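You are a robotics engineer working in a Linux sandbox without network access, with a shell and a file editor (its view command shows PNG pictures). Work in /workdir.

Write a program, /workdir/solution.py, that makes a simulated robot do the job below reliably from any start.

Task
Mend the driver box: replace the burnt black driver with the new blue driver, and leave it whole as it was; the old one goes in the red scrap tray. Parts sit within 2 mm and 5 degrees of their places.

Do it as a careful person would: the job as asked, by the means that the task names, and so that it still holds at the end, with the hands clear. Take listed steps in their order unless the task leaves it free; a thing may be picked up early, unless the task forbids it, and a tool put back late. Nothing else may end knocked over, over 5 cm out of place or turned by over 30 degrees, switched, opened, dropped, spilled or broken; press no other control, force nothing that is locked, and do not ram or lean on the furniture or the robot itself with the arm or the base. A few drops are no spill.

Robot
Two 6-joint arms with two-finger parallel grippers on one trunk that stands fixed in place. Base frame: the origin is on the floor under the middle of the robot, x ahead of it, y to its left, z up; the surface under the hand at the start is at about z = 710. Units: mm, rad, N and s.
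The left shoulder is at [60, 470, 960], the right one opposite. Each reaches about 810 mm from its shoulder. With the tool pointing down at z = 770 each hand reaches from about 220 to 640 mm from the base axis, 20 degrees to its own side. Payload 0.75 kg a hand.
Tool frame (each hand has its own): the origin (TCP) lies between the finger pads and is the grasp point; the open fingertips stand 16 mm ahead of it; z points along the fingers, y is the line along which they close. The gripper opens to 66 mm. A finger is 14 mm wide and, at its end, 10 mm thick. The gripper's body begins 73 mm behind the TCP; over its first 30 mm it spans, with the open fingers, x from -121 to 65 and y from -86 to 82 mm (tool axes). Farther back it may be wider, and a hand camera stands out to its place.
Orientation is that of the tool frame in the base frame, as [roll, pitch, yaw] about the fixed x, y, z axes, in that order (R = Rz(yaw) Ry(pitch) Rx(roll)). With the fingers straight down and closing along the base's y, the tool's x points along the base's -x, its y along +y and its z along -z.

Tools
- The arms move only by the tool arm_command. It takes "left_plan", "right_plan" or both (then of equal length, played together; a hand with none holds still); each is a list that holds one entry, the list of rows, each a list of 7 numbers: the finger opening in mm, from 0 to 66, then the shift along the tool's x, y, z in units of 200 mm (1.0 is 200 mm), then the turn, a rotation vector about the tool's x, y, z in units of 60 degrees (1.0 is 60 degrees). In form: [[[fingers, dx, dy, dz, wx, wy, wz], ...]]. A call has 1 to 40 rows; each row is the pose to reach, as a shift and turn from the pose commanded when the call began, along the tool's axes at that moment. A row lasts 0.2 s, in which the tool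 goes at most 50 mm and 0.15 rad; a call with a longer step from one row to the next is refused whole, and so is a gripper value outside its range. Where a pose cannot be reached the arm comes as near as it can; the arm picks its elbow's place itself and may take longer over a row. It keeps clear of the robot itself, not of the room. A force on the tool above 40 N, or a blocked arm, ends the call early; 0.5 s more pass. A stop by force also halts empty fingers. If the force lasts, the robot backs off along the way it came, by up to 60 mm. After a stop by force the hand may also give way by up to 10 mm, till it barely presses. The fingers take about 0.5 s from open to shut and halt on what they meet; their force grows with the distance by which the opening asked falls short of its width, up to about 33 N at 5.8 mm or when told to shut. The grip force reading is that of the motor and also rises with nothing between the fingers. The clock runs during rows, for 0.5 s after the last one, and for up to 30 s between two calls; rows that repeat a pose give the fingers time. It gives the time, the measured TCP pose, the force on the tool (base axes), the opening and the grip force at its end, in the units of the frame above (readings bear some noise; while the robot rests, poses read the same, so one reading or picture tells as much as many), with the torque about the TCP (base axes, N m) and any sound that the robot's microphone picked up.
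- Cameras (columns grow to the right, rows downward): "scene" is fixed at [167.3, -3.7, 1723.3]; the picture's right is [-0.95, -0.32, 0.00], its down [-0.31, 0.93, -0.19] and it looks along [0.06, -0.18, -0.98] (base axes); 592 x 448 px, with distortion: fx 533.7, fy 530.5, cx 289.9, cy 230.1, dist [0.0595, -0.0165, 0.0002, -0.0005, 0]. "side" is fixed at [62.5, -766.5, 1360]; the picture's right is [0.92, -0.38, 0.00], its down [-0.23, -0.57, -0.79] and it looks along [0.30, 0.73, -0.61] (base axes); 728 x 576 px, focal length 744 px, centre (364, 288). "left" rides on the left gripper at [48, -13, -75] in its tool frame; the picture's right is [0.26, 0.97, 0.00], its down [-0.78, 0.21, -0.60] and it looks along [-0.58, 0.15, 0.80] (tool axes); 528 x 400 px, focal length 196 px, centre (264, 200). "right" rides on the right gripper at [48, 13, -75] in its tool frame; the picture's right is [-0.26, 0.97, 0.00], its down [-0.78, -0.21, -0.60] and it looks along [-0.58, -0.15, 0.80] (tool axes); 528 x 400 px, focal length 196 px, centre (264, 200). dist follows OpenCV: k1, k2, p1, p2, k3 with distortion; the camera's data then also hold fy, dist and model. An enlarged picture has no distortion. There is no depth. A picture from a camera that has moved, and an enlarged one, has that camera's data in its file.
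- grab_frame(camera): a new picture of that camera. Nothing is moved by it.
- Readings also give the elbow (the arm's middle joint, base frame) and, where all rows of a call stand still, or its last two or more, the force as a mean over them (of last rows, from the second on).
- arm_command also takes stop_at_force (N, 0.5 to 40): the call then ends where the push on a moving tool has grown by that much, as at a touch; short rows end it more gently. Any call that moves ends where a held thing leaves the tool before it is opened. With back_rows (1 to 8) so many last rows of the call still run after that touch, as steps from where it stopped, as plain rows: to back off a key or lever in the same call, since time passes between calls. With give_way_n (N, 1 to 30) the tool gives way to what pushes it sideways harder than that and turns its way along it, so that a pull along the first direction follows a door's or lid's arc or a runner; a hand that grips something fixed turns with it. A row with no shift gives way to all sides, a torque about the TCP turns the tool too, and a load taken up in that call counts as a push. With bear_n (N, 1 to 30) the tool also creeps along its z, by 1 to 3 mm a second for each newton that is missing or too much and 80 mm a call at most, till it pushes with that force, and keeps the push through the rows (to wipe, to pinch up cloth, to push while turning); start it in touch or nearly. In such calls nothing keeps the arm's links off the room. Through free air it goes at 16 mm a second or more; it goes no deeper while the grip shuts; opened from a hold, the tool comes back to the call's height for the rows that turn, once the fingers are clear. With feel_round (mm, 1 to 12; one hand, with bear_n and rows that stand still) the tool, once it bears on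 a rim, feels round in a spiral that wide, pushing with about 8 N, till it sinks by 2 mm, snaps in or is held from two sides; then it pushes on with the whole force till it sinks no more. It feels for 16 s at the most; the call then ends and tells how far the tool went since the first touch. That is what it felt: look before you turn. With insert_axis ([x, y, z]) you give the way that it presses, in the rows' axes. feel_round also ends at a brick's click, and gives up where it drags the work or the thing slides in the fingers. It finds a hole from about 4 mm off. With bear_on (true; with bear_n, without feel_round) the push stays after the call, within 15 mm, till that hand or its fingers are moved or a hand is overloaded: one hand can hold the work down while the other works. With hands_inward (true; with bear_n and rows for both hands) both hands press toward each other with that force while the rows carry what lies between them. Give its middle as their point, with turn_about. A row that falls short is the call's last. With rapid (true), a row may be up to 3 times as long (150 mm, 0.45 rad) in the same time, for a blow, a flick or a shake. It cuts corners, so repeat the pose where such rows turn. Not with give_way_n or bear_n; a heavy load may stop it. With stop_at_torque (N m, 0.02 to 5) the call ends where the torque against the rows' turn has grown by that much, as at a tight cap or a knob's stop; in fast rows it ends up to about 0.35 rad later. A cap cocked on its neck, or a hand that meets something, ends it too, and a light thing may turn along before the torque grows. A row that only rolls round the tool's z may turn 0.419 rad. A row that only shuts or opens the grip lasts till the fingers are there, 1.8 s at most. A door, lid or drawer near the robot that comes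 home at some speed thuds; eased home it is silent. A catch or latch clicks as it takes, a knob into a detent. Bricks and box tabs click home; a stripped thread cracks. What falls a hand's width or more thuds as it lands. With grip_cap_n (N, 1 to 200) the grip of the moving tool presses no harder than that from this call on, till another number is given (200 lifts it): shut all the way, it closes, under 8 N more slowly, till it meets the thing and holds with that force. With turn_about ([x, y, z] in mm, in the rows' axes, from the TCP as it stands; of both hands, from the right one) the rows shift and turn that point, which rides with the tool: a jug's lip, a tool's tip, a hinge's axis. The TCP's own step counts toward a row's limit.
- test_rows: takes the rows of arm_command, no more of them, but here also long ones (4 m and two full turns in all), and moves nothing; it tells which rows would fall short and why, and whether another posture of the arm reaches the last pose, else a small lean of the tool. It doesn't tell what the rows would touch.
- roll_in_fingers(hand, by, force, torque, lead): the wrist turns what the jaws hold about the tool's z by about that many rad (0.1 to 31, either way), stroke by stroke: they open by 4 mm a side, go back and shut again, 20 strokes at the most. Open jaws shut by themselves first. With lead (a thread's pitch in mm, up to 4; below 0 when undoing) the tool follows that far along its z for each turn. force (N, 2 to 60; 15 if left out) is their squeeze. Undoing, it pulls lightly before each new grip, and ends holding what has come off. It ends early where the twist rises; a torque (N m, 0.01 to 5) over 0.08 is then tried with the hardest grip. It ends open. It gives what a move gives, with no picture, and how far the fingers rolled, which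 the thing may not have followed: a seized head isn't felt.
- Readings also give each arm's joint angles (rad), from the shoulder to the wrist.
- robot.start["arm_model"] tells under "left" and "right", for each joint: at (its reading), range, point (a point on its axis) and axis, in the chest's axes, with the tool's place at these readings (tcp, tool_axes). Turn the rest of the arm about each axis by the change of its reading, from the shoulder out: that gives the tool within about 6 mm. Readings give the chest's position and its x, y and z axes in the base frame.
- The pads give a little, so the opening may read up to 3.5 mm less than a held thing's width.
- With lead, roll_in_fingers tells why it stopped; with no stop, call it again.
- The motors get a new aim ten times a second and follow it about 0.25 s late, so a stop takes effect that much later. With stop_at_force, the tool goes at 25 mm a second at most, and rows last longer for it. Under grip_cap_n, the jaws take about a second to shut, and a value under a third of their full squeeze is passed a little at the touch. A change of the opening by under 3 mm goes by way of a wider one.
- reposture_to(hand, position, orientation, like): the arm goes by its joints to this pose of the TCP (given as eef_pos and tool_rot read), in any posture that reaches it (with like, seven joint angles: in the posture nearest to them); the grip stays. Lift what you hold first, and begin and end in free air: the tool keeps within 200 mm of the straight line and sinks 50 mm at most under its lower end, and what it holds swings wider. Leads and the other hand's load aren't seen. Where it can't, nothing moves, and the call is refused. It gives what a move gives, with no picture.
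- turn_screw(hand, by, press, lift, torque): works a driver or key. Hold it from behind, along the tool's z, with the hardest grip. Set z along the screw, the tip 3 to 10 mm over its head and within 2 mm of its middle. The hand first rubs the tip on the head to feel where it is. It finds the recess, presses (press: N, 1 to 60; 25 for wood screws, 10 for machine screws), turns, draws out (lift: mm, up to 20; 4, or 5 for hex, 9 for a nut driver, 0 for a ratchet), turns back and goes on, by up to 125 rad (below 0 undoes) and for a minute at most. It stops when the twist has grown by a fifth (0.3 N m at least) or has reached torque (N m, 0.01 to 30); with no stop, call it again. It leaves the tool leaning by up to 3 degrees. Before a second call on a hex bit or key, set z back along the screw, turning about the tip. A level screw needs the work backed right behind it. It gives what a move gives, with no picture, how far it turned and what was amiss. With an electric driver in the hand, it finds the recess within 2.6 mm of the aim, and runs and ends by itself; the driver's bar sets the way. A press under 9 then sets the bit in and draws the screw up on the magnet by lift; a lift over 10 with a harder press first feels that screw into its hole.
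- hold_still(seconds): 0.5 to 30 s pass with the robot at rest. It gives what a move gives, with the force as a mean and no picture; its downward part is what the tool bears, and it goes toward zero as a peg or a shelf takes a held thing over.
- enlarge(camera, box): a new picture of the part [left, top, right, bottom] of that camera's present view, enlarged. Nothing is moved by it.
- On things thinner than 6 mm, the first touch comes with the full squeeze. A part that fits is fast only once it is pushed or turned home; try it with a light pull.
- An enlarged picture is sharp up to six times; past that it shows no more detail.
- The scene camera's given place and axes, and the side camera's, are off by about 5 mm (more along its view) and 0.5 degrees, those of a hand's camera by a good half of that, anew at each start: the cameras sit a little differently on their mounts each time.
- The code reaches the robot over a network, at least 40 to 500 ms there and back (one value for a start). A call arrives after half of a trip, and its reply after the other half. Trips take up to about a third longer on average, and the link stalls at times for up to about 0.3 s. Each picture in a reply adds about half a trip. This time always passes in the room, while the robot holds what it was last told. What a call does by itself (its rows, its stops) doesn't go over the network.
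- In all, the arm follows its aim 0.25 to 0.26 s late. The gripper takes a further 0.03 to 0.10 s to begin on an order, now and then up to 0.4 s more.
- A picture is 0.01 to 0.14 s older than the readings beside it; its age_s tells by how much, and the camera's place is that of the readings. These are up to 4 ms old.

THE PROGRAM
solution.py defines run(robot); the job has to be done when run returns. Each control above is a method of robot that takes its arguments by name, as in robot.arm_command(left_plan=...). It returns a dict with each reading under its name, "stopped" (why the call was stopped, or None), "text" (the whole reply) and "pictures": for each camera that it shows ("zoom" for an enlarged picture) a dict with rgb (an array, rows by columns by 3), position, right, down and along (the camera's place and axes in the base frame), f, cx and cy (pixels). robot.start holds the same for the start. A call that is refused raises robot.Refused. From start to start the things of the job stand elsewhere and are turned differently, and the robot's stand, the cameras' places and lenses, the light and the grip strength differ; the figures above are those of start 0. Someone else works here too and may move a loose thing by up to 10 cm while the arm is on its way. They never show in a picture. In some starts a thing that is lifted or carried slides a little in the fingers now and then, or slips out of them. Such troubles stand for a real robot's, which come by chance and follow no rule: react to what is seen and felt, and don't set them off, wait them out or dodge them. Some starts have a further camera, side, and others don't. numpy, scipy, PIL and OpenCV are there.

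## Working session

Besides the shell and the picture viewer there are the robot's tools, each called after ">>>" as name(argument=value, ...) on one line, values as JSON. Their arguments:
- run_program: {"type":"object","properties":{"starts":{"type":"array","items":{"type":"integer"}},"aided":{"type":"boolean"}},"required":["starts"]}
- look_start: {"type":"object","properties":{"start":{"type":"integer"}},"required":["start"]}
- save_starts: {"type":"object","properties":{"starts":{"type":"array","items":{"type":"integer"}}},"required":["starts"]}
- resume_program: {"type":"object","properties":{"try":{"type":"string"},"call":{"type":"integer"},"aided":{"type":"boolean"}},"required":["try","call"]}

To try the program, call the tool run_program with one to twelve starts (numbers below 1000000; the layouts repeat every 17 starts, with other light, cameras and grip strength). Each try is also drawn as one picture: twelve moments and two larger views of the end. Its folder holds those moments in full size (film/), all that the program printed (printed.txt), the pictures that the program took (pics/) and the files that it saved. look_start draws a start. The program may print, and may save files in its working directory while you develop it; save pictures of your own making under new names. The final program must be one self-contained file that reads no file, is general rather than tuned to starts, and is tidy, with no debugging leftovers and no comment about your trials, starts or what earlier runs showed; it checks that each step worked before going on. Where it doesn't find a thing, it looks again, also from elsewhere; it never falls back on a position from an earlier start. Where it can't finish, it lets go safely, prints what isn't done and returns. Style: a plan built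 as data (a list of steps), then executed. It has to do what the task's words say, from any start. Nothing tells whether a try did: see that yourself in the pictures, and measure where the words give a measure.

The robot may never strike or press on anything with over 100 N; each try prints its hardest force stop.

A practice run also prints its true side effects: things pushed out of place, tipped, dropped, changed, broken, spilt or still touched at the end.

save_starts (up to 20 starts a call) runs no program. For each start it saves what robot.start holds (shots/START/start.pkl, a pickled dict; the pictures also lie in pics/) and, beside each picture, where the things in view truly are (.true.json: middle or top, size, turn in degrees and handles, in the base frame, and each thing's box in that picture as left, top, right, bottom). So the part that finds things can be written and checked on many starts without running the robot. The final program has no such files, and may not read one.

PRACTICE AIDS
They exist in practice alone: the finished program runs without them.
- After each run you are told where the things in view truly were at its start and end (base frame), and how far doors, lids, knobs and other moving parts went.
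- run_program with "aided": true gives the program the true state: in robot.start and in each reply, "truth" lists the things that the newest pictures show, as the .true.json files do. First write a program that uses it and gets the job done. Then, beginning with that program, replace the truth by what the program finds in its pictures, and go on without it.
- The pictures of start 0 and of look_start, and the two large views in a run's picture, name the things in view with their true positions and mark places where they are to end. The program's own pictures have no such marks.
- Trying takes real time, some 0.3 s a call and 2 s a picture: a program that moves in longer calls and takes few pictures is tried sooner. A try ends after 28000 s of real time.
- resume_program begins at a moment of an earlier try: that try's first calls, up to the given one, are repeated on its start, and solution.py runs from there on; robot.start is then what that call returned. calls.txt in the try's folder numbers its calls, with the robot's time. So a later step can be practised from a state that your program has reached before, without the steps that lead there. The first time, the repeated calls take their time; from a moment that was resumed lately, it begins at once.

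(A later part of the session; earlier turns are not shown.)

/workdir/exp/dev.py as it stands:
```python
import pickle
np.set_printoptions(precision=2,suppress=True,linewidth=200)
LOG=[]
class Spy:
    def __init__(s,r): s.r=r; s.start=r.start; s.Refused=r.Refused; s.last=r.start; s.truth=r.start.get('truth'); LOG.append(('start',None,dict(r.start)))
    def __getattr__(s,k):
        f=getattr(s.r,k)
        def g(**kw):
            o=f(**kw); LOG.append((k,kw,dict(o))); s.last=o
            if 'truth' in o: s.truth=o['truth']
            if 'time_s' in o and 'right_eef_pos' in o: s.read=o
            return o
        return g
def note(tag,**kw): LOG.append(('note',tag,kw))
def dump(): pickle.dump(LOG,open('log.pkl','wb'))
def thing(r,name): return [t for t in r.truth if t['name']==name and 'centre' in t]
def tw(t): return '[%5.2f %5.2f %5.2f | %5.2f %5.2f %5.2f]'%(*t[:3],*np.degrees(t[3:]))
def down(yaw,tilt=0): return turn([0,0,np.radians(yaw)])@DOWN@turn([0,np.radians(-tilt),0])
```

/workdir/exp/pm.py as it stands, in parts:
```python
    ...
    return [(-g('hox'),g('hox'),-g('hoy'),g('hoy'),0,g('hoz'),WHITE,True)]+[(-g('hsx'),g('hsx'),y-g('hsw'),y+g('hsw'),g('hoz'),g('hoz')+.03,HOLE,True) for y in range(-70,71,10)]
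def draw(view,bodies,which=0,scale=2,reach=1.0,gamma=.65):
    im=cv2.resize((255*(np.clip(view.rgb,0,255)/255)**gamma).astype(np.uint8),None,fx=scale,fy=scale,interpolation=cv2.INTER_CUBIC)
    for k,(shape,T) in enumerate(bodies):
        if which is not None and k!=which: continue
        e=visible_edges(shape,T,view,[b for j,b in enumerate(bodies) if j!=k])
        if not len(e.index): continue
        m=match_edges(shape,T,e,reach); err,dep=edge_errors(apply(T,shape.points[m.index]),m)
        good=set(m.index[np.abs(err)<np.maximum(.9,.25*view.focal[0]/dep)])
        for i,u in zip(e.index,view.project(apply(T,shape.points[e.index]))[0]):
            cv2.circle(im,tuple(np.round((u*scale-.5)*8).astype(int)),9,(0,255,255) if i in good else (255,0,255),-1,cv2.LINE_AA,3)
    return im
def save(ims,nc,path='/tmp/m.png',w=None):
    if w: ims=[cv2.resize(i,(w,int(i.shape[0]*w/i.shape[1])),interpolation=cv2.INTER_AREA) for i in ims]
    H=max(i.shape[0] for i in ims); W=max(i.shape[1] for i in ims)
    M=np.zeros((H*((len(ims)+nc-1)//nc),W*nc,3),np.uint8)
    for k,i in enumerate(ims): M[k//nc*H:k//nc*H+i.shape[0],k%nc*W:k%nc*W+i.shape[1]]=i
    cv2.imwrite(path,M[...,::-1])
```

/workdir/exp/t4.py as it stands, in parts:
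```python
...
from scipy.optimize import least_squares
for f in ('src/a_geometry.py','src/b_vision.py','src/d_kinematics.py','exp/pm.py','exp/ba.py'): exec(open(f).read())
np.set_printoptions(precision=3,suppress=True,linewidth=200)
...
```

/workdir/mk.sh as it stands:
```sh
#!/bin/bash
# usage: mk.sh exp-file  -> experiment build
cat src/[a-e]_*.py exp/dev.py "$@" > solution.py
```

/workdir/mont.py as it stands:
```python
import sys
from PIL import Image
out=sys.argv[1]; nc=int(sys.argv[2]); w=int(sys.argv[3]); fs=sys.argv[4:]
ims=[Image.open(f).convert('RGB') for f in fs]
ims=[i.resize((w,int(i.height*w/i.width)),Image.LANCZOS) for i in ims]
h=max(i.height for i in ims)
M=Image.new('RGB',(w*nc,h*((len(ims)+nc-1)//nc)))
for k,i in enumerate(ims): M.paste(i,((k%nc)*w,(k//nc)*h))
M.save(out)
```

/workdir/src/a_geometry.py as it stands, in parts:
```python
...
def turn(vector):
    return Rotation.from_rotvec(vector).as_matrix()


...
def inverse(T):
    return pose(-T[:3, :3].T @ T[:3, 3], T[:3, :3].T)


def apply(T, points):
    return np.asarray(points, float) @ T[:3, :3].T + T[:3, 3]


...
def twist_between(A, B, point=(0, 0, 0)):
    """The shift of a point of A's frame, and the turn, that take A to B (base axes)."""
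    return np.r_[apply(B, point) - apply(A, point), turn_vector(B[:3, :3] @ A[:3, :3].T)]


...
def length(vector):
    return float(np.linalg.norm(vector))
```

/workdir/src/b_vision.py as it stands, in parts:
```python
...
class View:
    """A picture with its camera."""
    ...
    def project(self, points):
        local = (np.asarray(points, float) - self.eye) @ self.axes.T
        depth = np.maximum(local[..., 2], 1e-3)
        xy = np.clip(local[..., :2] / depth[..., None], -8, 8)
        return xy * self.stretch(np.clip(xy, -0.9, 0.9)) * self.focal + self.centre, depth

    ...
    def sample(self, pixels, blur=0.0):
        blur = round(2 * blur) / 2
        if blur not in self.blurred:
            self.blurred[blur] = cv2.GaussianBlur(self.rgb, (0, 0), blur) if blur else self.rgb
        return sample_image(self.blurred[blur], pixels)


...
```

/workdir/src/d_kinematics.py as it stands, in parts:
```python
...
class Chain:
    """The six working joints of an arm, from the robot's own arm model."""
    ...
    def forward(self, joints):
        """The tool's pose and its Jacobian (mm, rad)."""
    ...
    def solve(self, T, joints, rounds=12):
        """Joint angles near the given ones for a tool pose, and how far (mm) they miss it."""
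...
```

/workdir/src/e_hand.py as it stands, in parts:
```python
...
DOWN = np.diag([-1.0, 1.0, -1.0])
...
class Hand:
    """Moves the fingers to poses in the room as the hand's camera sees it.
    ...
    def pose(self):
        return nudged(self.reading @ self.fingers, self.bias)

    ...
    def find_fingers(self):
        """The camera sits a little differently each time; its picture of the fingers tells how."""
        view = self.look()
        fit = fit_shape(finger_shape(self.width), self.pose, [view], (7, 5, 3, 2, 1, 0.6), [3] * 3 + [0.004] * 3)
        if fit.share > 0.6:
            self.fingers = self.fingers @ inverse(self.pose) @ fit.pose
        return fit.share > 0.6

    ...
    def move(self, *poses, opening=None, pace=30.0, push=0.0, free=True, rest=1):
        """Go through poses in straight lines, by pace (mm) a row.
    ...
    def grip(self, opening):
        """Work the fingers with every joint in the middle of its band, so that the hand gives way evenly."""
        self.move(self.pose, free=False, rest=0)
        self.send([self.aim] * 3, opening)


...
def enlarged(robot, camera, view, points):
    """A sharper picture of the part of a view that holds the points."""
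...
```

```bash
cd /workdir && cat runs/009_start14/printed.txt | cut -c1-210
```

```text
learn [ 0.85 -1.10  0.25 | -0.09 -0.40  0.03] lag [ 2.9 -4.4 -9.5 -1.6 10.3  3.7]
learn [-1.23  0.05 -3.55 | -0.61  0.06  0.03] lag [  0.6  44.2  -5.1 -10.8   6.9   0.7]
learn [-2.12 -1.59 -2.24 | -0.26  0.52  0.09] lag [ 4.9 -2.1  2.4 -6.   8.5  2.5]
learn [ 1.10 -0.02  1.16 |  0.02  0.17 -0.03] lag [ 2.6  0.4 -8.5  0.5 22.8  0.5]
learn [ 1.14  1.61  3.18 |  0.49 -0.34  0.04] lag [  3.2  40.5 -17.    1.9  18.2  -0.2]
learn [-0.70 -2.54 -3.10 | -0.61  0.40 -0.09] lag [-3.4  1.4 -5.6 -0.6 14.5 -3.6]
[[ -0.41  22.   -10.86  -2.86  17.6   -1.66]
 [  2.7   21.45   4.96   2.8    4.06   2.11]]
pace 2 1
vert [ 0.40 -0.51  1.20 |  0.09  0.00  0.09] lag [  0.7  -2.2 -14.9   1.1  22.3  -5.3]
vert [-0.20  1.09  2.19 |  0.32 -0.17  0.03] lag [  3.4  -4.6 -14.1  -1.   18.9   0.3]
vert [ 0.09  1.00  1.79 |  0.21 -0.23 -0.09] lag [  3.6  -2.9 -15.7  -6.1  19.7   1.4]
vert [-0.20  0.56  1.69 |  0.21 -0.11 -0.09] lag [  0.2  -3.8 -13.7  -4.6  19.9   2.3]
vert [-0.46  0.45  0.19 |  0.21 -0.23 -0.09] lag [ 1.  -3.5 -8.9 -6.1 13.4  3.6]
vert [-0.15  1.00  2.18 |  0.38 -0.29 -0.09] lag [  0.7  -6.2 -11.   -4.7  15.4   2.9]
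pace 5 1
vert [-0.11  0.80  1.38 |  0.21 -0.29 -0.09] lag [  1.2  -3.9 -12.4  -6.9  16.7   4.1]
vert [-0.31  0.30  1.87 |  0.21 -0.40 -0.09] lag [ 1.4 -7.4 -7.6 -2.8 14.   4.8]
vert [ 0.20  0.89  0.99 |  0.32 -0.11 -0.03] lag [ -0.4  -1.9 -14.7  -0.2  17.6   0. ]
vert [-1.03 -0.37  0.09 |  0.09 -0.11 -0.02] lag [ 0.7 -5.  -5.8 -3.2 14.6  2.1]
vert [-0.30  0.24  0.70 |  0.09 -0.06 -0.09] lag [ 0.2 -1.9 -8.8 -5.2 20.2  0.3]
vert [ 0.82  2.30  0.69 |  0.38 -0.23 -0.09] lag [  0.8   2.3 -21.6  -1.1  18.2   2.7]
pace 5 4
vert [ 0.69  0.80  1.39 |  0.32 -0.23 -0.09] lag [ -0.7  -2.4 -15.2  -1.8  17.2   1.4]
vert [ 1.19  1.00  1.89 |  0.38 -0.23 -0.09] lag [ -1.4  -1.9 -17.9  -3.9  18.7   0.4]
vert [ 0.39  0.71  1.29 |  0.21 -0.23 -0.21] lag [  0.1  -2.3 -15.1  -3.3  18.4   4.7]
vert [ 0.41  0.32  0.57 |  0.21 -0.40 -0.09] lag [ 0.4 -3.8 -9.8 -2.8 12.6  3.9]
vert [-0.07  1.45  1.60 |  0.32 -0.00 -0.02] lag [  0.1  -0.9 -18.8   1.3  22.   -2.2]
vert [ 0.15  0.97  1.70 |  0.09  0.00  0.09] lag [  2.9   0.3 -21.5  -1.7  26.4  -0.9]
pace 12 1
vert [-0.10  0.59  2.69 |  0.32 -0.17 -0.02] lag [ -0.1  -6.3 -12.5  -3.8  19.2  -1.6]
vert [-0.70  0.19  1.69 |  0.32 -0.17  0.03] lag [ 0.2 -7.5 -6.8 -3.8 14.6 -0.2]
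vert [ 0.40  1.70  1.69 |  0.21 -0.17 -0.09] lag [  3.8   0.3 -21.4  -5.3  22.9   3.4]
vert [ 0.42  1.32  0.57 |  0.43 -0.40 -0.09] lag [  0.7  -3.2 -10.8   0.1  10.1   3. ]
vert [ 0.92 -0.02  0.27 |  0.09 -0.40 -0.03] lag [ -0.2  -1.9 -12.3  -4.3  14.6   0.7]
vert [ 0.26  0.65  0.70 |  0.09 -0.06  0.03] lag [ -2.7   0.6 -18.5  -5.3  22.4  -2. ]
preload pace 2
pre [-0.40  0.40  1.59 |  0.21 -0.17 -0.03] lag [  3.2  -5.  -11.1   0.3  17.8   1.8]
pre [-0.00  0.10  1.40 |  0.21 -0.00 -0.15] lag [  1.5  -3.  -14.1   2.6  20.9   1.3]
pre [ 0.50  0.90  1.19 |  0.32 -0.12 -0.15] lag [  1.9  -1.5 -16.3   2.5  18.8   1.7]
pre [-0.19  0.72  2.10 |  0.09  0.00  0.09] lag [  3.1  -1.8 -18.9   1.1  26.   -0.7]
pre [ 0.01  0.61  1.79 |  0.32 -0.17  0.09] lag [  2.4  -4.7 -12.4   1.8  17.3  -1.7]
pre [ 0.54  0.95  2.18 |  0.32 -0.29 -0.09] lag [  2.7  -4.1 -14.9   0.2  17.9   2.3]
preload pace 5
pre [ 1.20  0.10  1.89 |  0.09 -0.17  0.02] lag [  1.2  -1.1 -19.5  -1.2  23.7  -0.7]
pre [ 0.19 -0.11  1.37 |  0.09 -0.40  0.09] lag [ 3.4 -5.5 -9.4 -4.3 15.3  1.5]
pre [ 0.70  0.69  2.29 |  0.09 -0.17  0.09] lag [  2.7  -1.4 -20.4  -1.2  25.   -0.4]
pre [ 1.03  0.52  2.19 |  0.21 -0.17  0.21] lag [  1.4  -1.9 -19.1   0.3  22.7  -4.2]
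pre [ 1.02  0.82  2.79 |  0.09 -0.11  0.02] lag [  2.1  -0.3 -24.1  -0.4  28.3  -0. ]
pre [ 0.34  0.48  1.47 |  0.09 -0.40 -0.02] lag [  3.9  -3.7 -13.1  -4.3  17.2   4.1]
steps
step [-0.10  0.80  1.39 |  0.21 -0.11 -0.03] lag [  0.4  -2.3 -15.5  -4.6  20.2   1.4]
step [ 0.19  1.19  0.99 |  0.21 -0.23  0.09] lag [  1.   -1.  -16.4  -0.5  18.5   0.5]
step [ 0.39  0.79  1.29 |  0.32 -0.23  0.09] lag [  2.4  -3.  -13.8  -1.8  16.4  -3.5]
step [ 0.30  0.29  2.29 |  0.21 -0.11  0.09] lag [ -0.8  -3.9 -10.8   1.1  18.   -6.2]
step [ 0.70  0.70  0.19 |  0.21 -0.11 -0.03] lag [ -0.8   1.  -17.4   1.1  18.8  -4. ]
step [ 0.40  0.40  1.39 |  0.09 -0.11 -0.03] lag [ -0.3  -1.2 -17.6  -0.4  22.6  -0.8]
step [ 0.40  0.50  1.69 |  0.09 -0.11 -0.03] lag [ -0.2  -1.3 -18.4  -3.2  23.6  -0.7]
step [ 0.30  0.50  1.70 |  0.09 -0.00 -0.03] lag [ -0.6  -0.5 -19.8  -1.7  25.6  -1.7]
dither
dither [-1.04 -1.10  0.90 | -0.09  0.00 -0.03] lag [-0.  16.2 -3.  -4.  16.7 -0.2]
dither [-3.68  0.19  0.50 | -0.09  0.11 -0.09] lag [ 4.7 14.6  1.3 -2.3 15.4  4.9]
dither [-0.82 -0.79 -0.36 |  0.09 -0.00 -0.09] lag [-0.7 17.7 -1.5 -1.8 11.4 -0.8]
dither [-1.22  1.00  0.12 |  0.09  0.11  0.03] lag [  1.6  21.5 -10.3  -0.1  17.8  -1.3]
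dither [-1.20  0.15  0.55 | -0.09  0.11 -0.21] lag [ 1.2 20.5 -9.9 -2.3 20.7  3.3]
dither [ 0.18  0.39 -0.60 | -0.09  0.11 -0.09] lag [ -0.3  26.1 -16.3  -2.5  21.5  -0.1]
dither [-1.56  1.07  0.40 |  0.21  0.06  0.03] lag [ 1.9 19.  -6.8  0.6 14.6 -1.2]
dither [-0.20 -0.19  1.32 |  0.09  0.00  0.03] lag [-0.8 18.2 -8.4 -1.8 17.7 -3. ]
```

```bash
cd /workdir && cat > exp/ld.py <<'EOF'
import pickle,time,glob,sys
for f in sorted(glob.glob('src/[a-z]_*.py'))+['exp/dev.py']: exec(open(f).read())
_s=open('exp/pm.py').read(); exec(_s[_s.index('def draw'):])
EOF
cat > exp/t6.py <<'EOF'
exec(open('exp/ld.py').read())
L=pickle.load(open('runs/009_start14/log.pkl','rb')); C=Chain(L[0][2],'right')
N=[(t,k) for a,t,k in L if a=='note']
F0=np.eye(4); F0[:3,3]=(3.7,0,-1.5)
q0=N[6][1]['q']; T0=C.forward(q0)[0]; R0=N[6][1]['P']@inverse(F0); off=inverse(T0)@R0
for t,k in N:
    R=k['P']@inverse(F0); Tq=C.forward(k['q'])[0]@off
    qa=C.solve(k['aim']@inverse(off),k['q'])[0]
    print(t,'read-FK',tw(twist_between(Tq,R)),'FK-goal',tw(twist_between(k['T'],Tq@F0)),'lag',np.round((k['q']-qa)*1e3,1))
EOF
python3 exp/t6.py
```

```text
learn read-FK [-0.10  0.78 -0.06 |  0.03 -0.10  0.07] FK-goal [ 0.96 -1.87  0.32 | -0.13 -0.30 -0.04] lag [ 1.4 -5.1 -8.2 -0.7 11.4  3.1]
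learn read-FK [ 0.26  0.35 -0.16 |  0.06 -0.13  0.03] FK-goal [-1.49 -0.29 -3.38 | -0.67  0.19  0.01] lag [ 0.2 42.3 -2.7 -9.7  8.8  0.1]
learn read-FK [-0.37  0.20 -0.39 |  0.02  0.08 -0.04] FK-goal [-1.75 -1.79 -1.85 | -0.29  0.44  0.13] lag [ 4.6 -2.8  2.3 -7.4  8.6  2.1]
learn read-FK [-0.07  0.54 -0.13 |  0.06 -0.03 -0.05] FK-goal [ 1.17 -0.56  1.28 | -0.04  0.20  0.02] lag [ 2.  -0.4 -7.6  0.  23.7 -0.9]
learn read-FK [ 0.32  0.58  0.36 |  0.12 -0.14 -0.04] FK-goal [ 0.83  1.04  2.83 |  0.37 -0.21  0.07] lag [  2.7  39.8 -14.8   2.1  19.9  -1.3]
learn read-FK [-0.25  0.30  0.32 |  0.08 -0.03  0.02] FK-goal [-0.45 -2.84 -3.43 | -0.69  0.43 -0.11] lag [-3.9  2.6 -6.7 -1.2 15.8 -3.5]
vert read-FK [-0.00  0.00 -0.00 | -0.00  0.00 -0.00] FK-goal [ 0.40 -0.51  1.20 |  0.09  0.00  0.09] lag [  0.7  -2.4 -14.6   1.1  22.3  -5.3]
vert read-FK [-0.09  0.61 -0.02 |  0.06 -0.01  0.00] FK-goal [-0.11  0.48  2.21 |  0.26 -0.16  0.03] lag [  2.7  -5.4 -12.6  -1.7  19.2  -0.1]
vert read-FK [-0.17  0.65  0.07 |  0.06 -0.03  0.06] FK-goal [ 0.27  0.36  1.72 |  0.14 -0.20 -0.15] lag [  2.7  -3.4 -14.6  -6.5  20.3   1.8]
vert read-FK [ 0.09  0.52  0.59 |  0.03 -0.04  0.10] FK-goal [-0.29  0.04  1.10 |  0.17 -0.08 -0.20] lag [ -0.4  -4.  -11.2  -4.5  18.5   3.6]
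vert read-FK [-0.12  0.97  0.27 |  0.15 -0.11  0.06] FK-goal [-0.34 -0.51 -0.08 |  0.06 -0.12 -0.15] lag [-0.4 -3.1 -8.7 -6.5 16.1  3.6]
vert read-FK [-0.09  0.39  0.53 | -0.05  0.03  0.11] FK-goal [-0.06  0.62  1.65 |  0.42 -0.32 -0.20] lag [ 0.  -7.  -7.5 -4.5 11.8  4. ]
vert read-FK [-0.11  0.72 -0.26 |  0.02 -0.05 -0.05] FK-goal [ 0.00  0.07  1.65 |  0.18 -0.23 -0.04] lag [ -0.   -5.4 -10.5  -6.5  17.2   1.9]
vert read-FK [-0.41  0.65 -0.48 | -0.03  0.03  0.02] FK-goal [ 0.10 -0.35  2.35 |  0.23 -0.43 -0.11] lag [-0.  -9.4 -5.6 -2.9 13.3  3.8]
vert read-FK [ 0.30  0.40  0.36 |  0.11  0.00 -0.07] FK-goal [-0.10  0.49  0.64 |  0.22 -0.12  0.03] lag [ -0.   -2.4 -12.6  -1.7  17.3  -0.2]
vert read-FK [ 0.15  0.32  0.39 |  0.03  0.00 -0.10] FK-goal [-1.18 -0.70 -0.29 |  0.06 -0.12  0.08] lag [ 0.6 -5.4 -3.6 -3.7 13.3  0.5]
vert read-FK [ 0.08  0.49  0.21 |  0.03  0.06 -0.05] FK-goal [-0.38 -0.25  0.48 |  0.06 -0.12 -0.04] lag [ 0.1 -3.4 -5.3 -6.5 17.9 -0.1]
vert read-FK [-0.27  0.19 -0.66 | -0.04  0.01  0.01] FK-goal [ 1.10  2.11  1.35 |  0.42 -0.24 -0.10] lag [  0.1   0.9 -21.4  -0.7  18.7   2. ]
vert read-FK [-0.48  0.49 -0.33 | -0.02  0.01 -0.01] FK-goal [ 1.18  0.31  1.72 |  0.34 -0.24 -0.08] lag [ -2.   -3.4 -14.6  -1.7  17.3  -0.2]
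vert read-FK [ 0.17  0.85  0.42 |  0.12 -0.07 -0.01] FK-goal [ 1.03  0.15  1.47 |  0.26 -0.16 -0.08] lag [ -2.   -2.4 -15.6  -4.5  19.3  -0.1]
vert read-FK [-0.01  0.20 -0.43 |  0.02  0.01 -0.17] FK-goal [ 0.41  0.49  1.71 |  0.18 -0.23 -0.04] lag [ -0.   -3.4 -14.6  -3.7  19.2   1.8]
vert read-FK [-0.28  0.96 -0.23 |  0.01 -0.01  0.02] FK-goal [ 0.69 -0.64  0.81 |  0.19 -0.39 -0.11] lag [-1.2 -5.8 -6.9 -2.9 11.9  2.6]
vert read-FK [-0.18  0.15 -0.44 |  0.07  0.08 -0.04] FK-goal [ 0.11  1.30  2.03 |  0.25 -0.08  0.01] lag [  0.4  -1.8 -18.8  -0.7  22.8  -1.9]
vert read-FK [ 0.19 -0.01 -0.34 | -0.04  0.04  0.06] FK-goal [-0.05  0.98  2.03 |  0.13 -0.04  0.03] lag [  3.2  -1.6 -19.2  -1.7  25.    0.4]
vert read-FK [ 0.41  0.53  0.54 |  0.06 -0.01 -0.06] FK-goal [-0.51  0.06  2.15 |  0.26 -0.16  0.03] lag [-0.  -7.4 -8.6 -4.5 17.3 -2.2]
vert read-FK [ 0.15  0.49 -0.12 |  0.02  0.03  0.00] FK-goal [-0.86 -0.30  1.80 |  0.30 -0.20  0.03] lag [-0.  -9.4 -3.6 -4.5 13.3 -0.1]
vert read-FK [ 0.52  0.23  0.71 |  0.06  0.02 -0.05] FK-goal [-0.12  1.47  0.97 |  0.14 -0.20 -0.04] lag [  4.7  -0.4 -17.6  -6.5  20.3   3.9]
vert read-FK [ 0.57  0.15 -0.05 |  0.01 -0.09 -0.01] FK-goal [-0.15  1.16  0.63 |  0.42 -0.32 -0.08] lag [ 0.9 -4.4 -8.9  1.1 10.5  2.7]
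vert read-FK [ 0.22  0.31  0.15 |  0.06 -0.09 -0.06] FK-goal [ 0.70 -0.33  0.13 |  0.03 -0.31  0.03] lag [ -0.5  -1.8 -11.9  -3.9  16.   -0.7]
vert read-FK [ 0.02  0.82  0.06 | -0.04 -0.02  0.11] FK-goal [ 0.24 -0.16  0.64 |  0.13 -0.04 -0.08] lag [ -4.1  -1.8 -13.7  -4.5  19.8  -1.6]
pre read-FK [-0.41  0.32 -0.06 |  0.02  0.06  0.00] FK-goal [ 0.00  0.07  1.65 |  0.18 -0.23 -0.04] lag [  2.7  -5.4 -10.6  -0.9  17.3   1.8]
pre read-FK [-0.63  0.09 -0.33 | -0.05  0.08  0.07] FK-goal [ 0.63  0.02  1.72 |  0.25 -0.08 -0.22] lag [  0.7  -3.4 -14.5   2.1  20.2   1.8]
pre read-FK [-0.55  0.46 -0.53 | -0.06  0.08  0.07] FK-goal [ 1.04  0.44  1.72 |  0.38 -0.20 -0.22] lag [  0.7  -3.5 -14.5   2.1  17.2   1.8]
pre read-FK [-0.43  0.87  0.10 | -0.00 -0.00 -0.00] FK-goal [ 0.24 -0.15  2.00 |  0.09  0.00  0.09] lag [  1.3  -3.1 -16.2   1.1  24.6  -2.5]
pre read-FK [ 0.42 -0.08  0.07 |  0.06 -0.01 -0.11] FK-goal [-0.41  0.68  1.72 |  0.26 -0.16  0.21] lag [  3.3  -4.9 -11.8   1.1  17.9  -2.5]
pre read-FK [-0.01  1.12  0.54 |  0.14 -0.05  0.06] FK-goal [ 0.55 -0.17  1.65 |  0.18 -0.23 -0.15] lag [  1.6  -4.7 -11.9  -0.9  17.9   2.7]
pre read-FK [ 0.23  0.54 -0.11 | -0.01 -0.02  0.06] FK-goal [ 0.97 -0.44  2.00 |  0.10 -0.16 -0.04] lag [  0.7  -3.4 -15.6  -0.9  22.3  -0.2]
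pre read-FK [ 0.16  0.59  0.57 |  0.06 -0.09 -0.05] FK-goal [ 0.03 -0.70  0.81 |  0.03 -0.31  0.14] lag [ 2.7 -5.4 -7.6 -3.9 15.3 -0.2]
pre read-FK [-0.61  0.79  0.26 | -0.05  0.02  0.07] FK-goal [ 1.31 -0.09  2.03 |  0.14 -0.20  0.02] lag [  0.7  -2.4 -17.6  -0.9  22.3  -1.2]
pre read-FK [-0.21  0.70  0.47 |  0.02  0.06  0.07] FK-goal [ 1.24 -0.18  1.71 |  0.18 -0.24  0.13] lag [  0.6  -3.1 -15.2  -0.9  19.6  -3.2]
pre read-FK [-0.01  0.07 -0.36 | -0.05  0.08  0.00] FK-goal [ 1.04  0.75  3.14 |  0.14 -0.20  0.02] lag [  2.1  -2.5 -21.5  -0.9  26.2   0.3]
pre read-FK [ 0.06  0.51 -0.17 | -0.02 -0.09 -0.03] FK-goal [ 0.27 -0.03  1.65 |  0.11 -0.31  0.00] lag [  2.9  -5.  -11.3  -2.9  17.6   2. ]
step read-FK [-0.20  0.09 -0.78 | -0.05  0.04  0.04] FK-goal [ 0.09  0.71  2.17 |  0.26 -0.16 -0.08] lag [ -0.   -4.1 -14.9  -4.5  20.3   1.8]
step read-FK [ 0.04  0.42  0.54 | -0.01 -0.11 -0.00] FK-goal [ 0.16  0.77  0.45 |  0.22 -0.12  0.09] lag [ -0.   -0.8 -15.    1.1  18.   -1.2]
step read-FK [-0.37  0.91 -0.03 |  0.06 -0.07  0.11] FK-goal [ 0.77 -0.11  1.32 |  0.26 -0.16 -0.02] lag [  0.7  -3.5 -13.1  -1.7  17.8  -3.3]
step read-FK [-0.32  0.57 -0.22 | -0.01  0.00  0.11] FK-goal [ 0.61 -0.27  2.52 |  0.22 -0.12 -0.02] lag [-2.  -5.1 -9.2  1.2 17.5 -5.5]
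step read-FK [-0.29  0.58 -0.64 | -0.01  0.00 -0.01] FK-goal [ 0.99  0.11  0.83 |  0.22 -0.12 -0.02] lag [ -2.   -1.  -16.    1.2  19.2  -5.5]
step read-FK [-0.27  0.62  0.17 | -0.04 -0.08 -0.01] FK-goal [ 0.67 -0.22  1.22 |  0.13 -0.04 -0.02] lag [ -2.   -1.8 -15.9   1.2  21.9  -3.3]
step read-FK [-0.22  0.77  0.08 | -0.04 -0.08 -0.01] FK-goal [ 0.62 -0.27  1.61 |  0.13 -0.04 -0.02] lag [ -2.   -2.6 -15.8  -1.7  22.6  -3.3]
step read-FK [-0.47  0.62 -0.34 | -0.04  0.04 -0.01] FK-goal [ 0.77 -0.12  2.03 |  0.13 -0.04 -0.02] lag [ -2.   -2.4 -17.6  -1.7  24.3  -3.3]
dither read-FK [-0.45  0.26  0.31 | -0.07  0.04 -0.05] FK-goal [-0.60 -1.36  0.59 | -0.02 -0.04  0.02] lag [-1.1 15.9 -1.5 -3.6 14.2 -2.4]
dither read-FK [-0.15 -0.02 -0.18 | -0.03  0.11 -0.05] FK-goal [-3.54  0.20  0.67 | -0.07  0.00 -0.04] lag [ 5.  13.2  3.  -3.7 13.4  4.7]
dither read-FK [ 0.08  0.26  0.23 |  0.04 -0.04 -0.01] FK-goal [-0.90 -1.05 -0.59 |  0.05  0.04 -0.08] lag [-1.  17.5 -0.6 -1.8 11.6 -1.2]
dither read-FK [ 0.09  0.36  0.19 |  0.00  0.04 -0.04] FK-goal [-1.31  0.64 -0.07 |  0.09  0.08  0.07] lag [ 1.4 20.  -7.  -0.6 15.7 -1.9]
dither read-FK [-0.27  0.48 -0.43 | -0.06 -0.00  0.05] FK-goal [-0.92 -0.33  0.97 | -0.03  0.12 -0.25] lag [-0.  18.5 -7.9 -1.5 20.1  2.6]
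dither read-FK [ 0.20  0.45 -0.38 | -0.02 -0.04 -0.01] FK-goal [-0.02 -0.05 -0.22 | -0.08  0.16 -0.08] lag [ -0.9  23.7 -13.5  -1.7  21.3  -1.2]
dither read-FK [-0.49  0.35 -0.09 |  0.04  0.06  0.02] FK-goal [-1.07  0.73  0.49 |  0.17 -0.00  0.01] lag [ 1.2 18.7 -6.8 -0.6 14.6 -1.1]
dither read-FK [ 0.14  0.37  0.52 |  0.04 -0.04 -0.00] FK-goal [-0.34 -0.55  0.80 |  0.05  0.04  0.03] lag [-1.1 18.1 -6.4 -1.7 16.9 -3.4]
```

```bash
cd /workdir
cat > exp/e6.py <<'EOF'
def run(robot):
    robot=Spy(robot)
    try: go(robot)
    finally: dump()
def go(robot):
    A=Hand(robot,'right'); L=Hand(robot,'left')
    print(A.find_fingers(),tw(twist_between(np.eye(4),A.fingers)))
    L.move(pose((330,330,1000),DOWN))
    S=View(robot.start['pictures']['side'])
    p=np.array((350,-330,850.))
    d=p+(0,0,80)-S.eye; d/=length(d)
    print(d)
    A.move(pose(p+(0,0,60),DOWN))
    z=np.array([0,0,-1.]); z-=d*(z@d); z/=length(z)
    R=np.stack([np.cross(d,z),d,z],1)
    for a in (0,90):
        T=pose(p,R@turn((0,0,np.radians(a))))
        A.move(T,rest=3); A.move(T)
        print(tw(twist_between(T,A.pose)))
        for g in (66,14):
            A.grip(g)
            enlarged(robot,'side',S,apply(A.pose,list(product((-130,100),(-100,100),(-220,20)))))
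            note('hand',P=A.pose,w=A.width)
EOF
./mk.sh exp/e6.py && python3 -c "import solution"
```

```text
(no output)
```

>>> run_program(starts=[14], aided=true)

```text
start 14: the program ran to its end; ended at 28 s after 19 calls; force stops 0; side effects: none; picture: runs/010_start14/film.png
truly, at the start (base frame, mm): blue driver middle [405.0, -3.0, 768.0], turned -90.0 degrees; blue driver middle [405.0, -41.0, 768.0], turned -90.0 degrees; blue driver middle [463.0, 144.0, 722.0], turned -170.0 degrees; blue driver middle [405.0, -117.0, 768.0], turned -90.0 degrees; white slotted hood middle [405.0, -60.0, 770.0], turned -90.0 degrees; burnt black driver middle [405.0, -79.0, 768.0], turned -90.0 degrees; red scrap tray top [355.0, -260.0, 714.0], turned -90.0 degrees; red scrap tray middle [355.0, -260.0, 722.0], turned -90.0 degrees; stepper driver box middle [405.0, -60.0, 736.0], turned -90.0 degrees; leaflet middle [658.0, -169.0, 843.0], turned -91.0 degrees; green spares tray middle [355.0, 130.0, 714.0], turned -90.0 degrees
truly, at the end (base frame, mm): blue driver middle [405.0, -3.0, 768.0], turned -90.0 degrees; blue driver middle [405.0, -41.0, 768.0], turned -90.0 degrees; blue driver middle [463.0, 144.0, 722.0], turned -170.0 degrees; blue driver middle [405.0, -117.0, 768.0], turned -90.0 degrees; white slotted hood middle [405.0, -60.0, 770.0], turned -90.0 degrees; burnt black driver middle [405.0, -79.0, 768.0], turned -90.0 degrees; red scrap tray top [355.0, -260.0, 714.0], turned -90.0 degrees; red scrap tray middle [355.0, -260.0, 722.0], turned -90.0 degrees; stepper driver box middle [405.0, -60.0, 736.0], turned -90.0 degrees; leaflet middle [658.0, -169.0, 843.0], turned -91.0 degrees; green spares tray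 middle [355.0, 130.0, 714.0], turned -90.0 degrees
True [ 5.94 -0.28 -1.88 | -0.08 -0.03  0.11]
[ 0.41 -0.83 -0.38]
[-1.86 -0.96 -5.83 | -0.45  0.75 -0.12]
[-1.52  1.79 -3.65 | 11.40 -20.92 57.83]
```

```bash
cd /workdir && cat runs/010_start14/printed.txt; cat > exp/t7.py <<'EOF'
exec(open('exp/ld.py').read())
L=pickle.load(open('runs/010_start14/log.pkl','rb')); ims=[]
for i,(a,t,k) in enumerate(L):
    if a=='note':
        v=View(L[i-1][2]['pictures']['zoom']); P=k['P']
        # rectify on the plane facing the camera
        ax=0 if len(ims)<2 else 1
        u,z=np.meshgrid(np.arange(-160,160,.4),np.arange(-260,40,.4)); X=np.zeros(u.shape+(3,)); X[...,ax]=u; X[...,2]=z
        im=(255*(v.sample(v.project(apply(P,X))[0])/255)**.55).astype(np.uint8).copy()
        for g in range(-140,160,20): cv2.line(im,(int((g+160)/.4),0),(int((g+160)/.4),800),(255,255,0) if g else (255,0,0),1); cv2.putText(im,str(g),(int((g+160)/.4)+2,12),0,.4,(255,0,0))
        for g in range(-240,40,20): cv2.line(im,(0,int((g+260)/.4)),(800,int((g+260)/.4)),(255,255,0) if g else (255,0,0),1); cv2.putText(im,str(g),(2,int((g+260)/.4)-2),0,.4,(255,0,0))
        ims.append(im)
save(ims,2)
EOF
python3 exp/t7.py
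```

```text
True [ 5.94 -0.28 -1.88 | -0.08 -0.03  0.11]
[ 0.41 -0.83 -0.38]
[-1.86 -0.96 -5.83 | -0.45  0.75 -0.12]
[-1.52  1.79 -3.65 | 11.40 -20.92 57.83]
```

View /tmp/m.png

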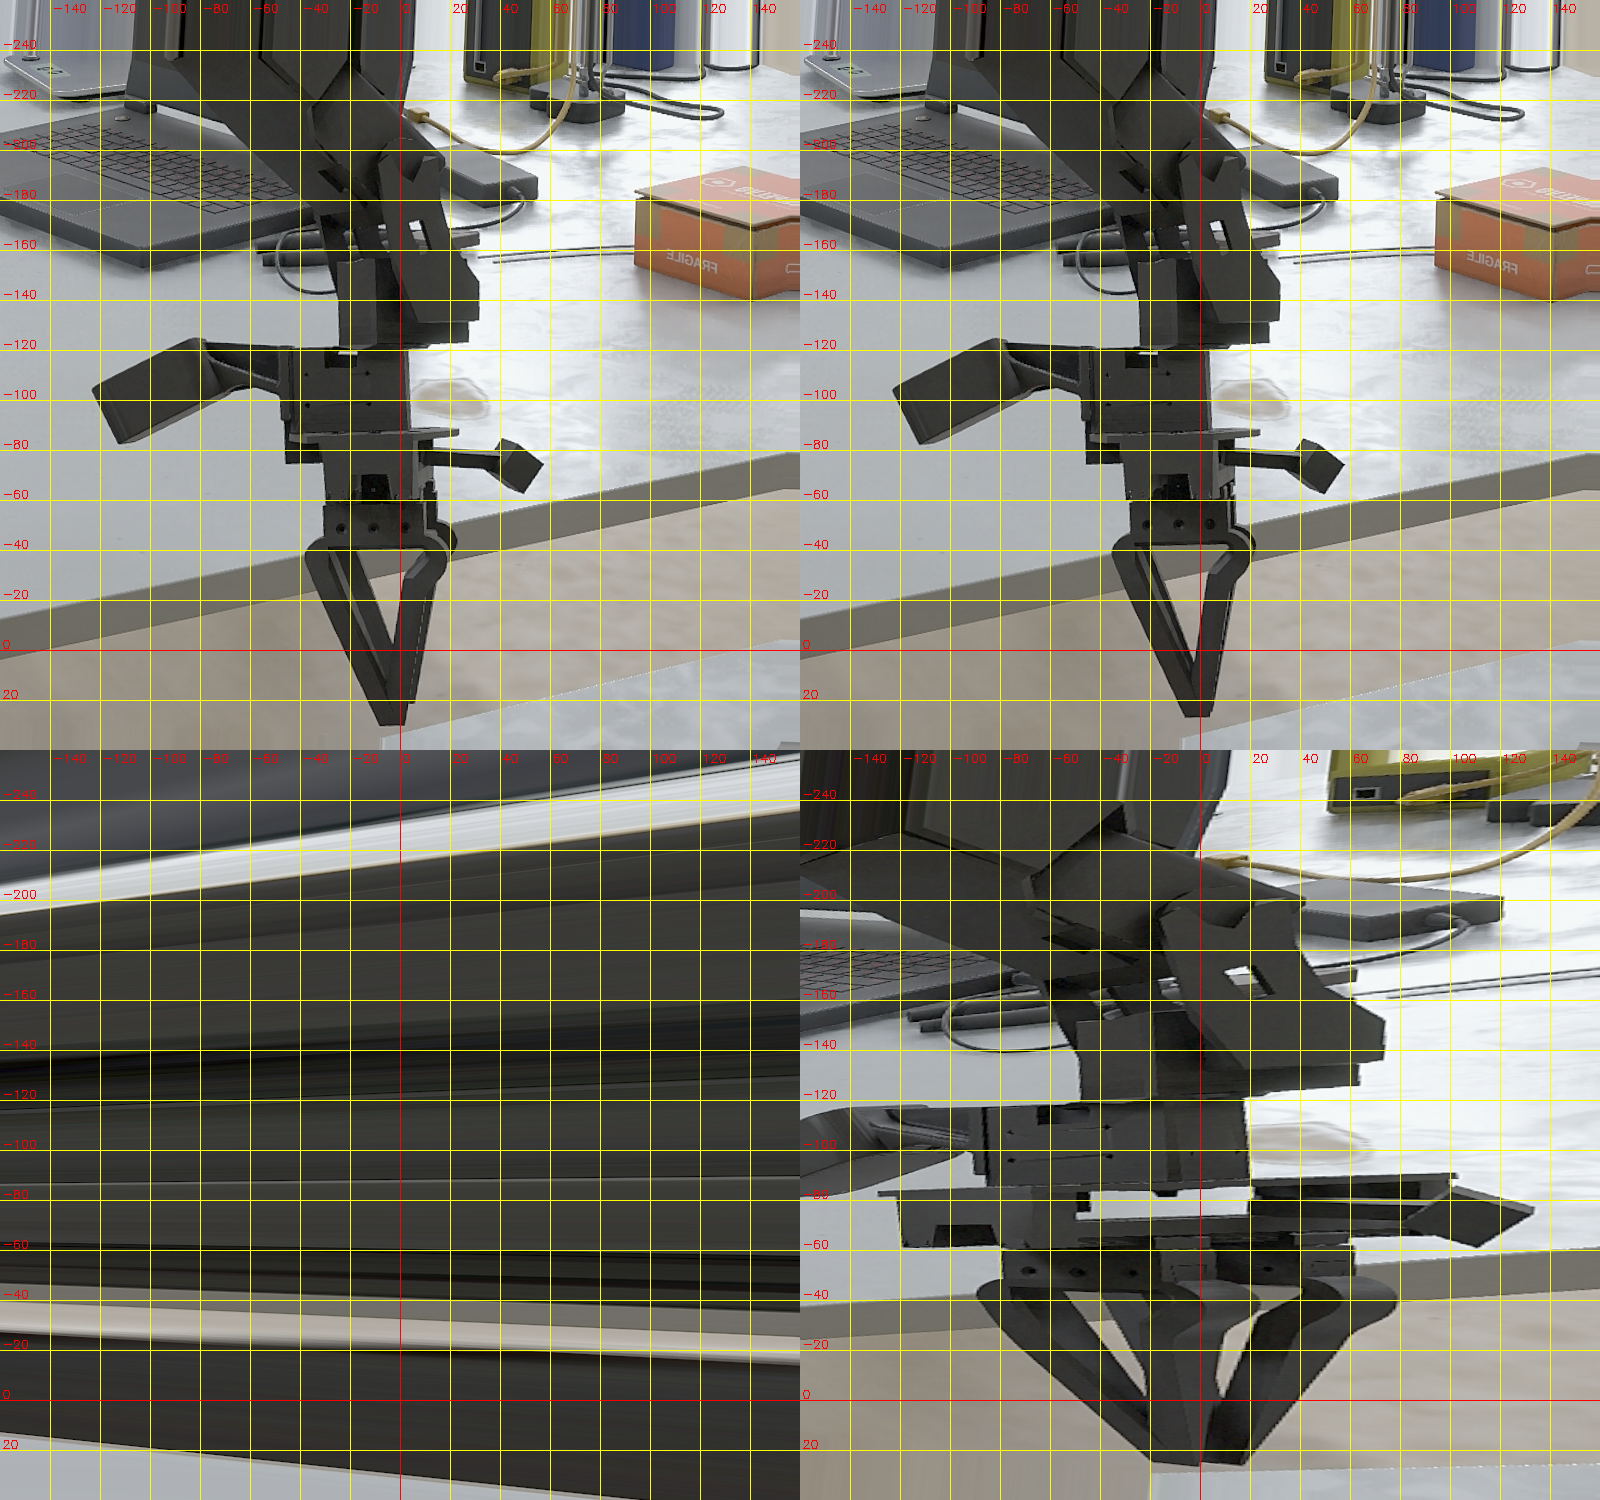

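```bash
cd /workdir && python3 mont.py /tmp/m.png 4 480 shots/{14,1,2,6,8,10,11,13}/pics/000_{side,scene}.png
```

```text
(no output)
```

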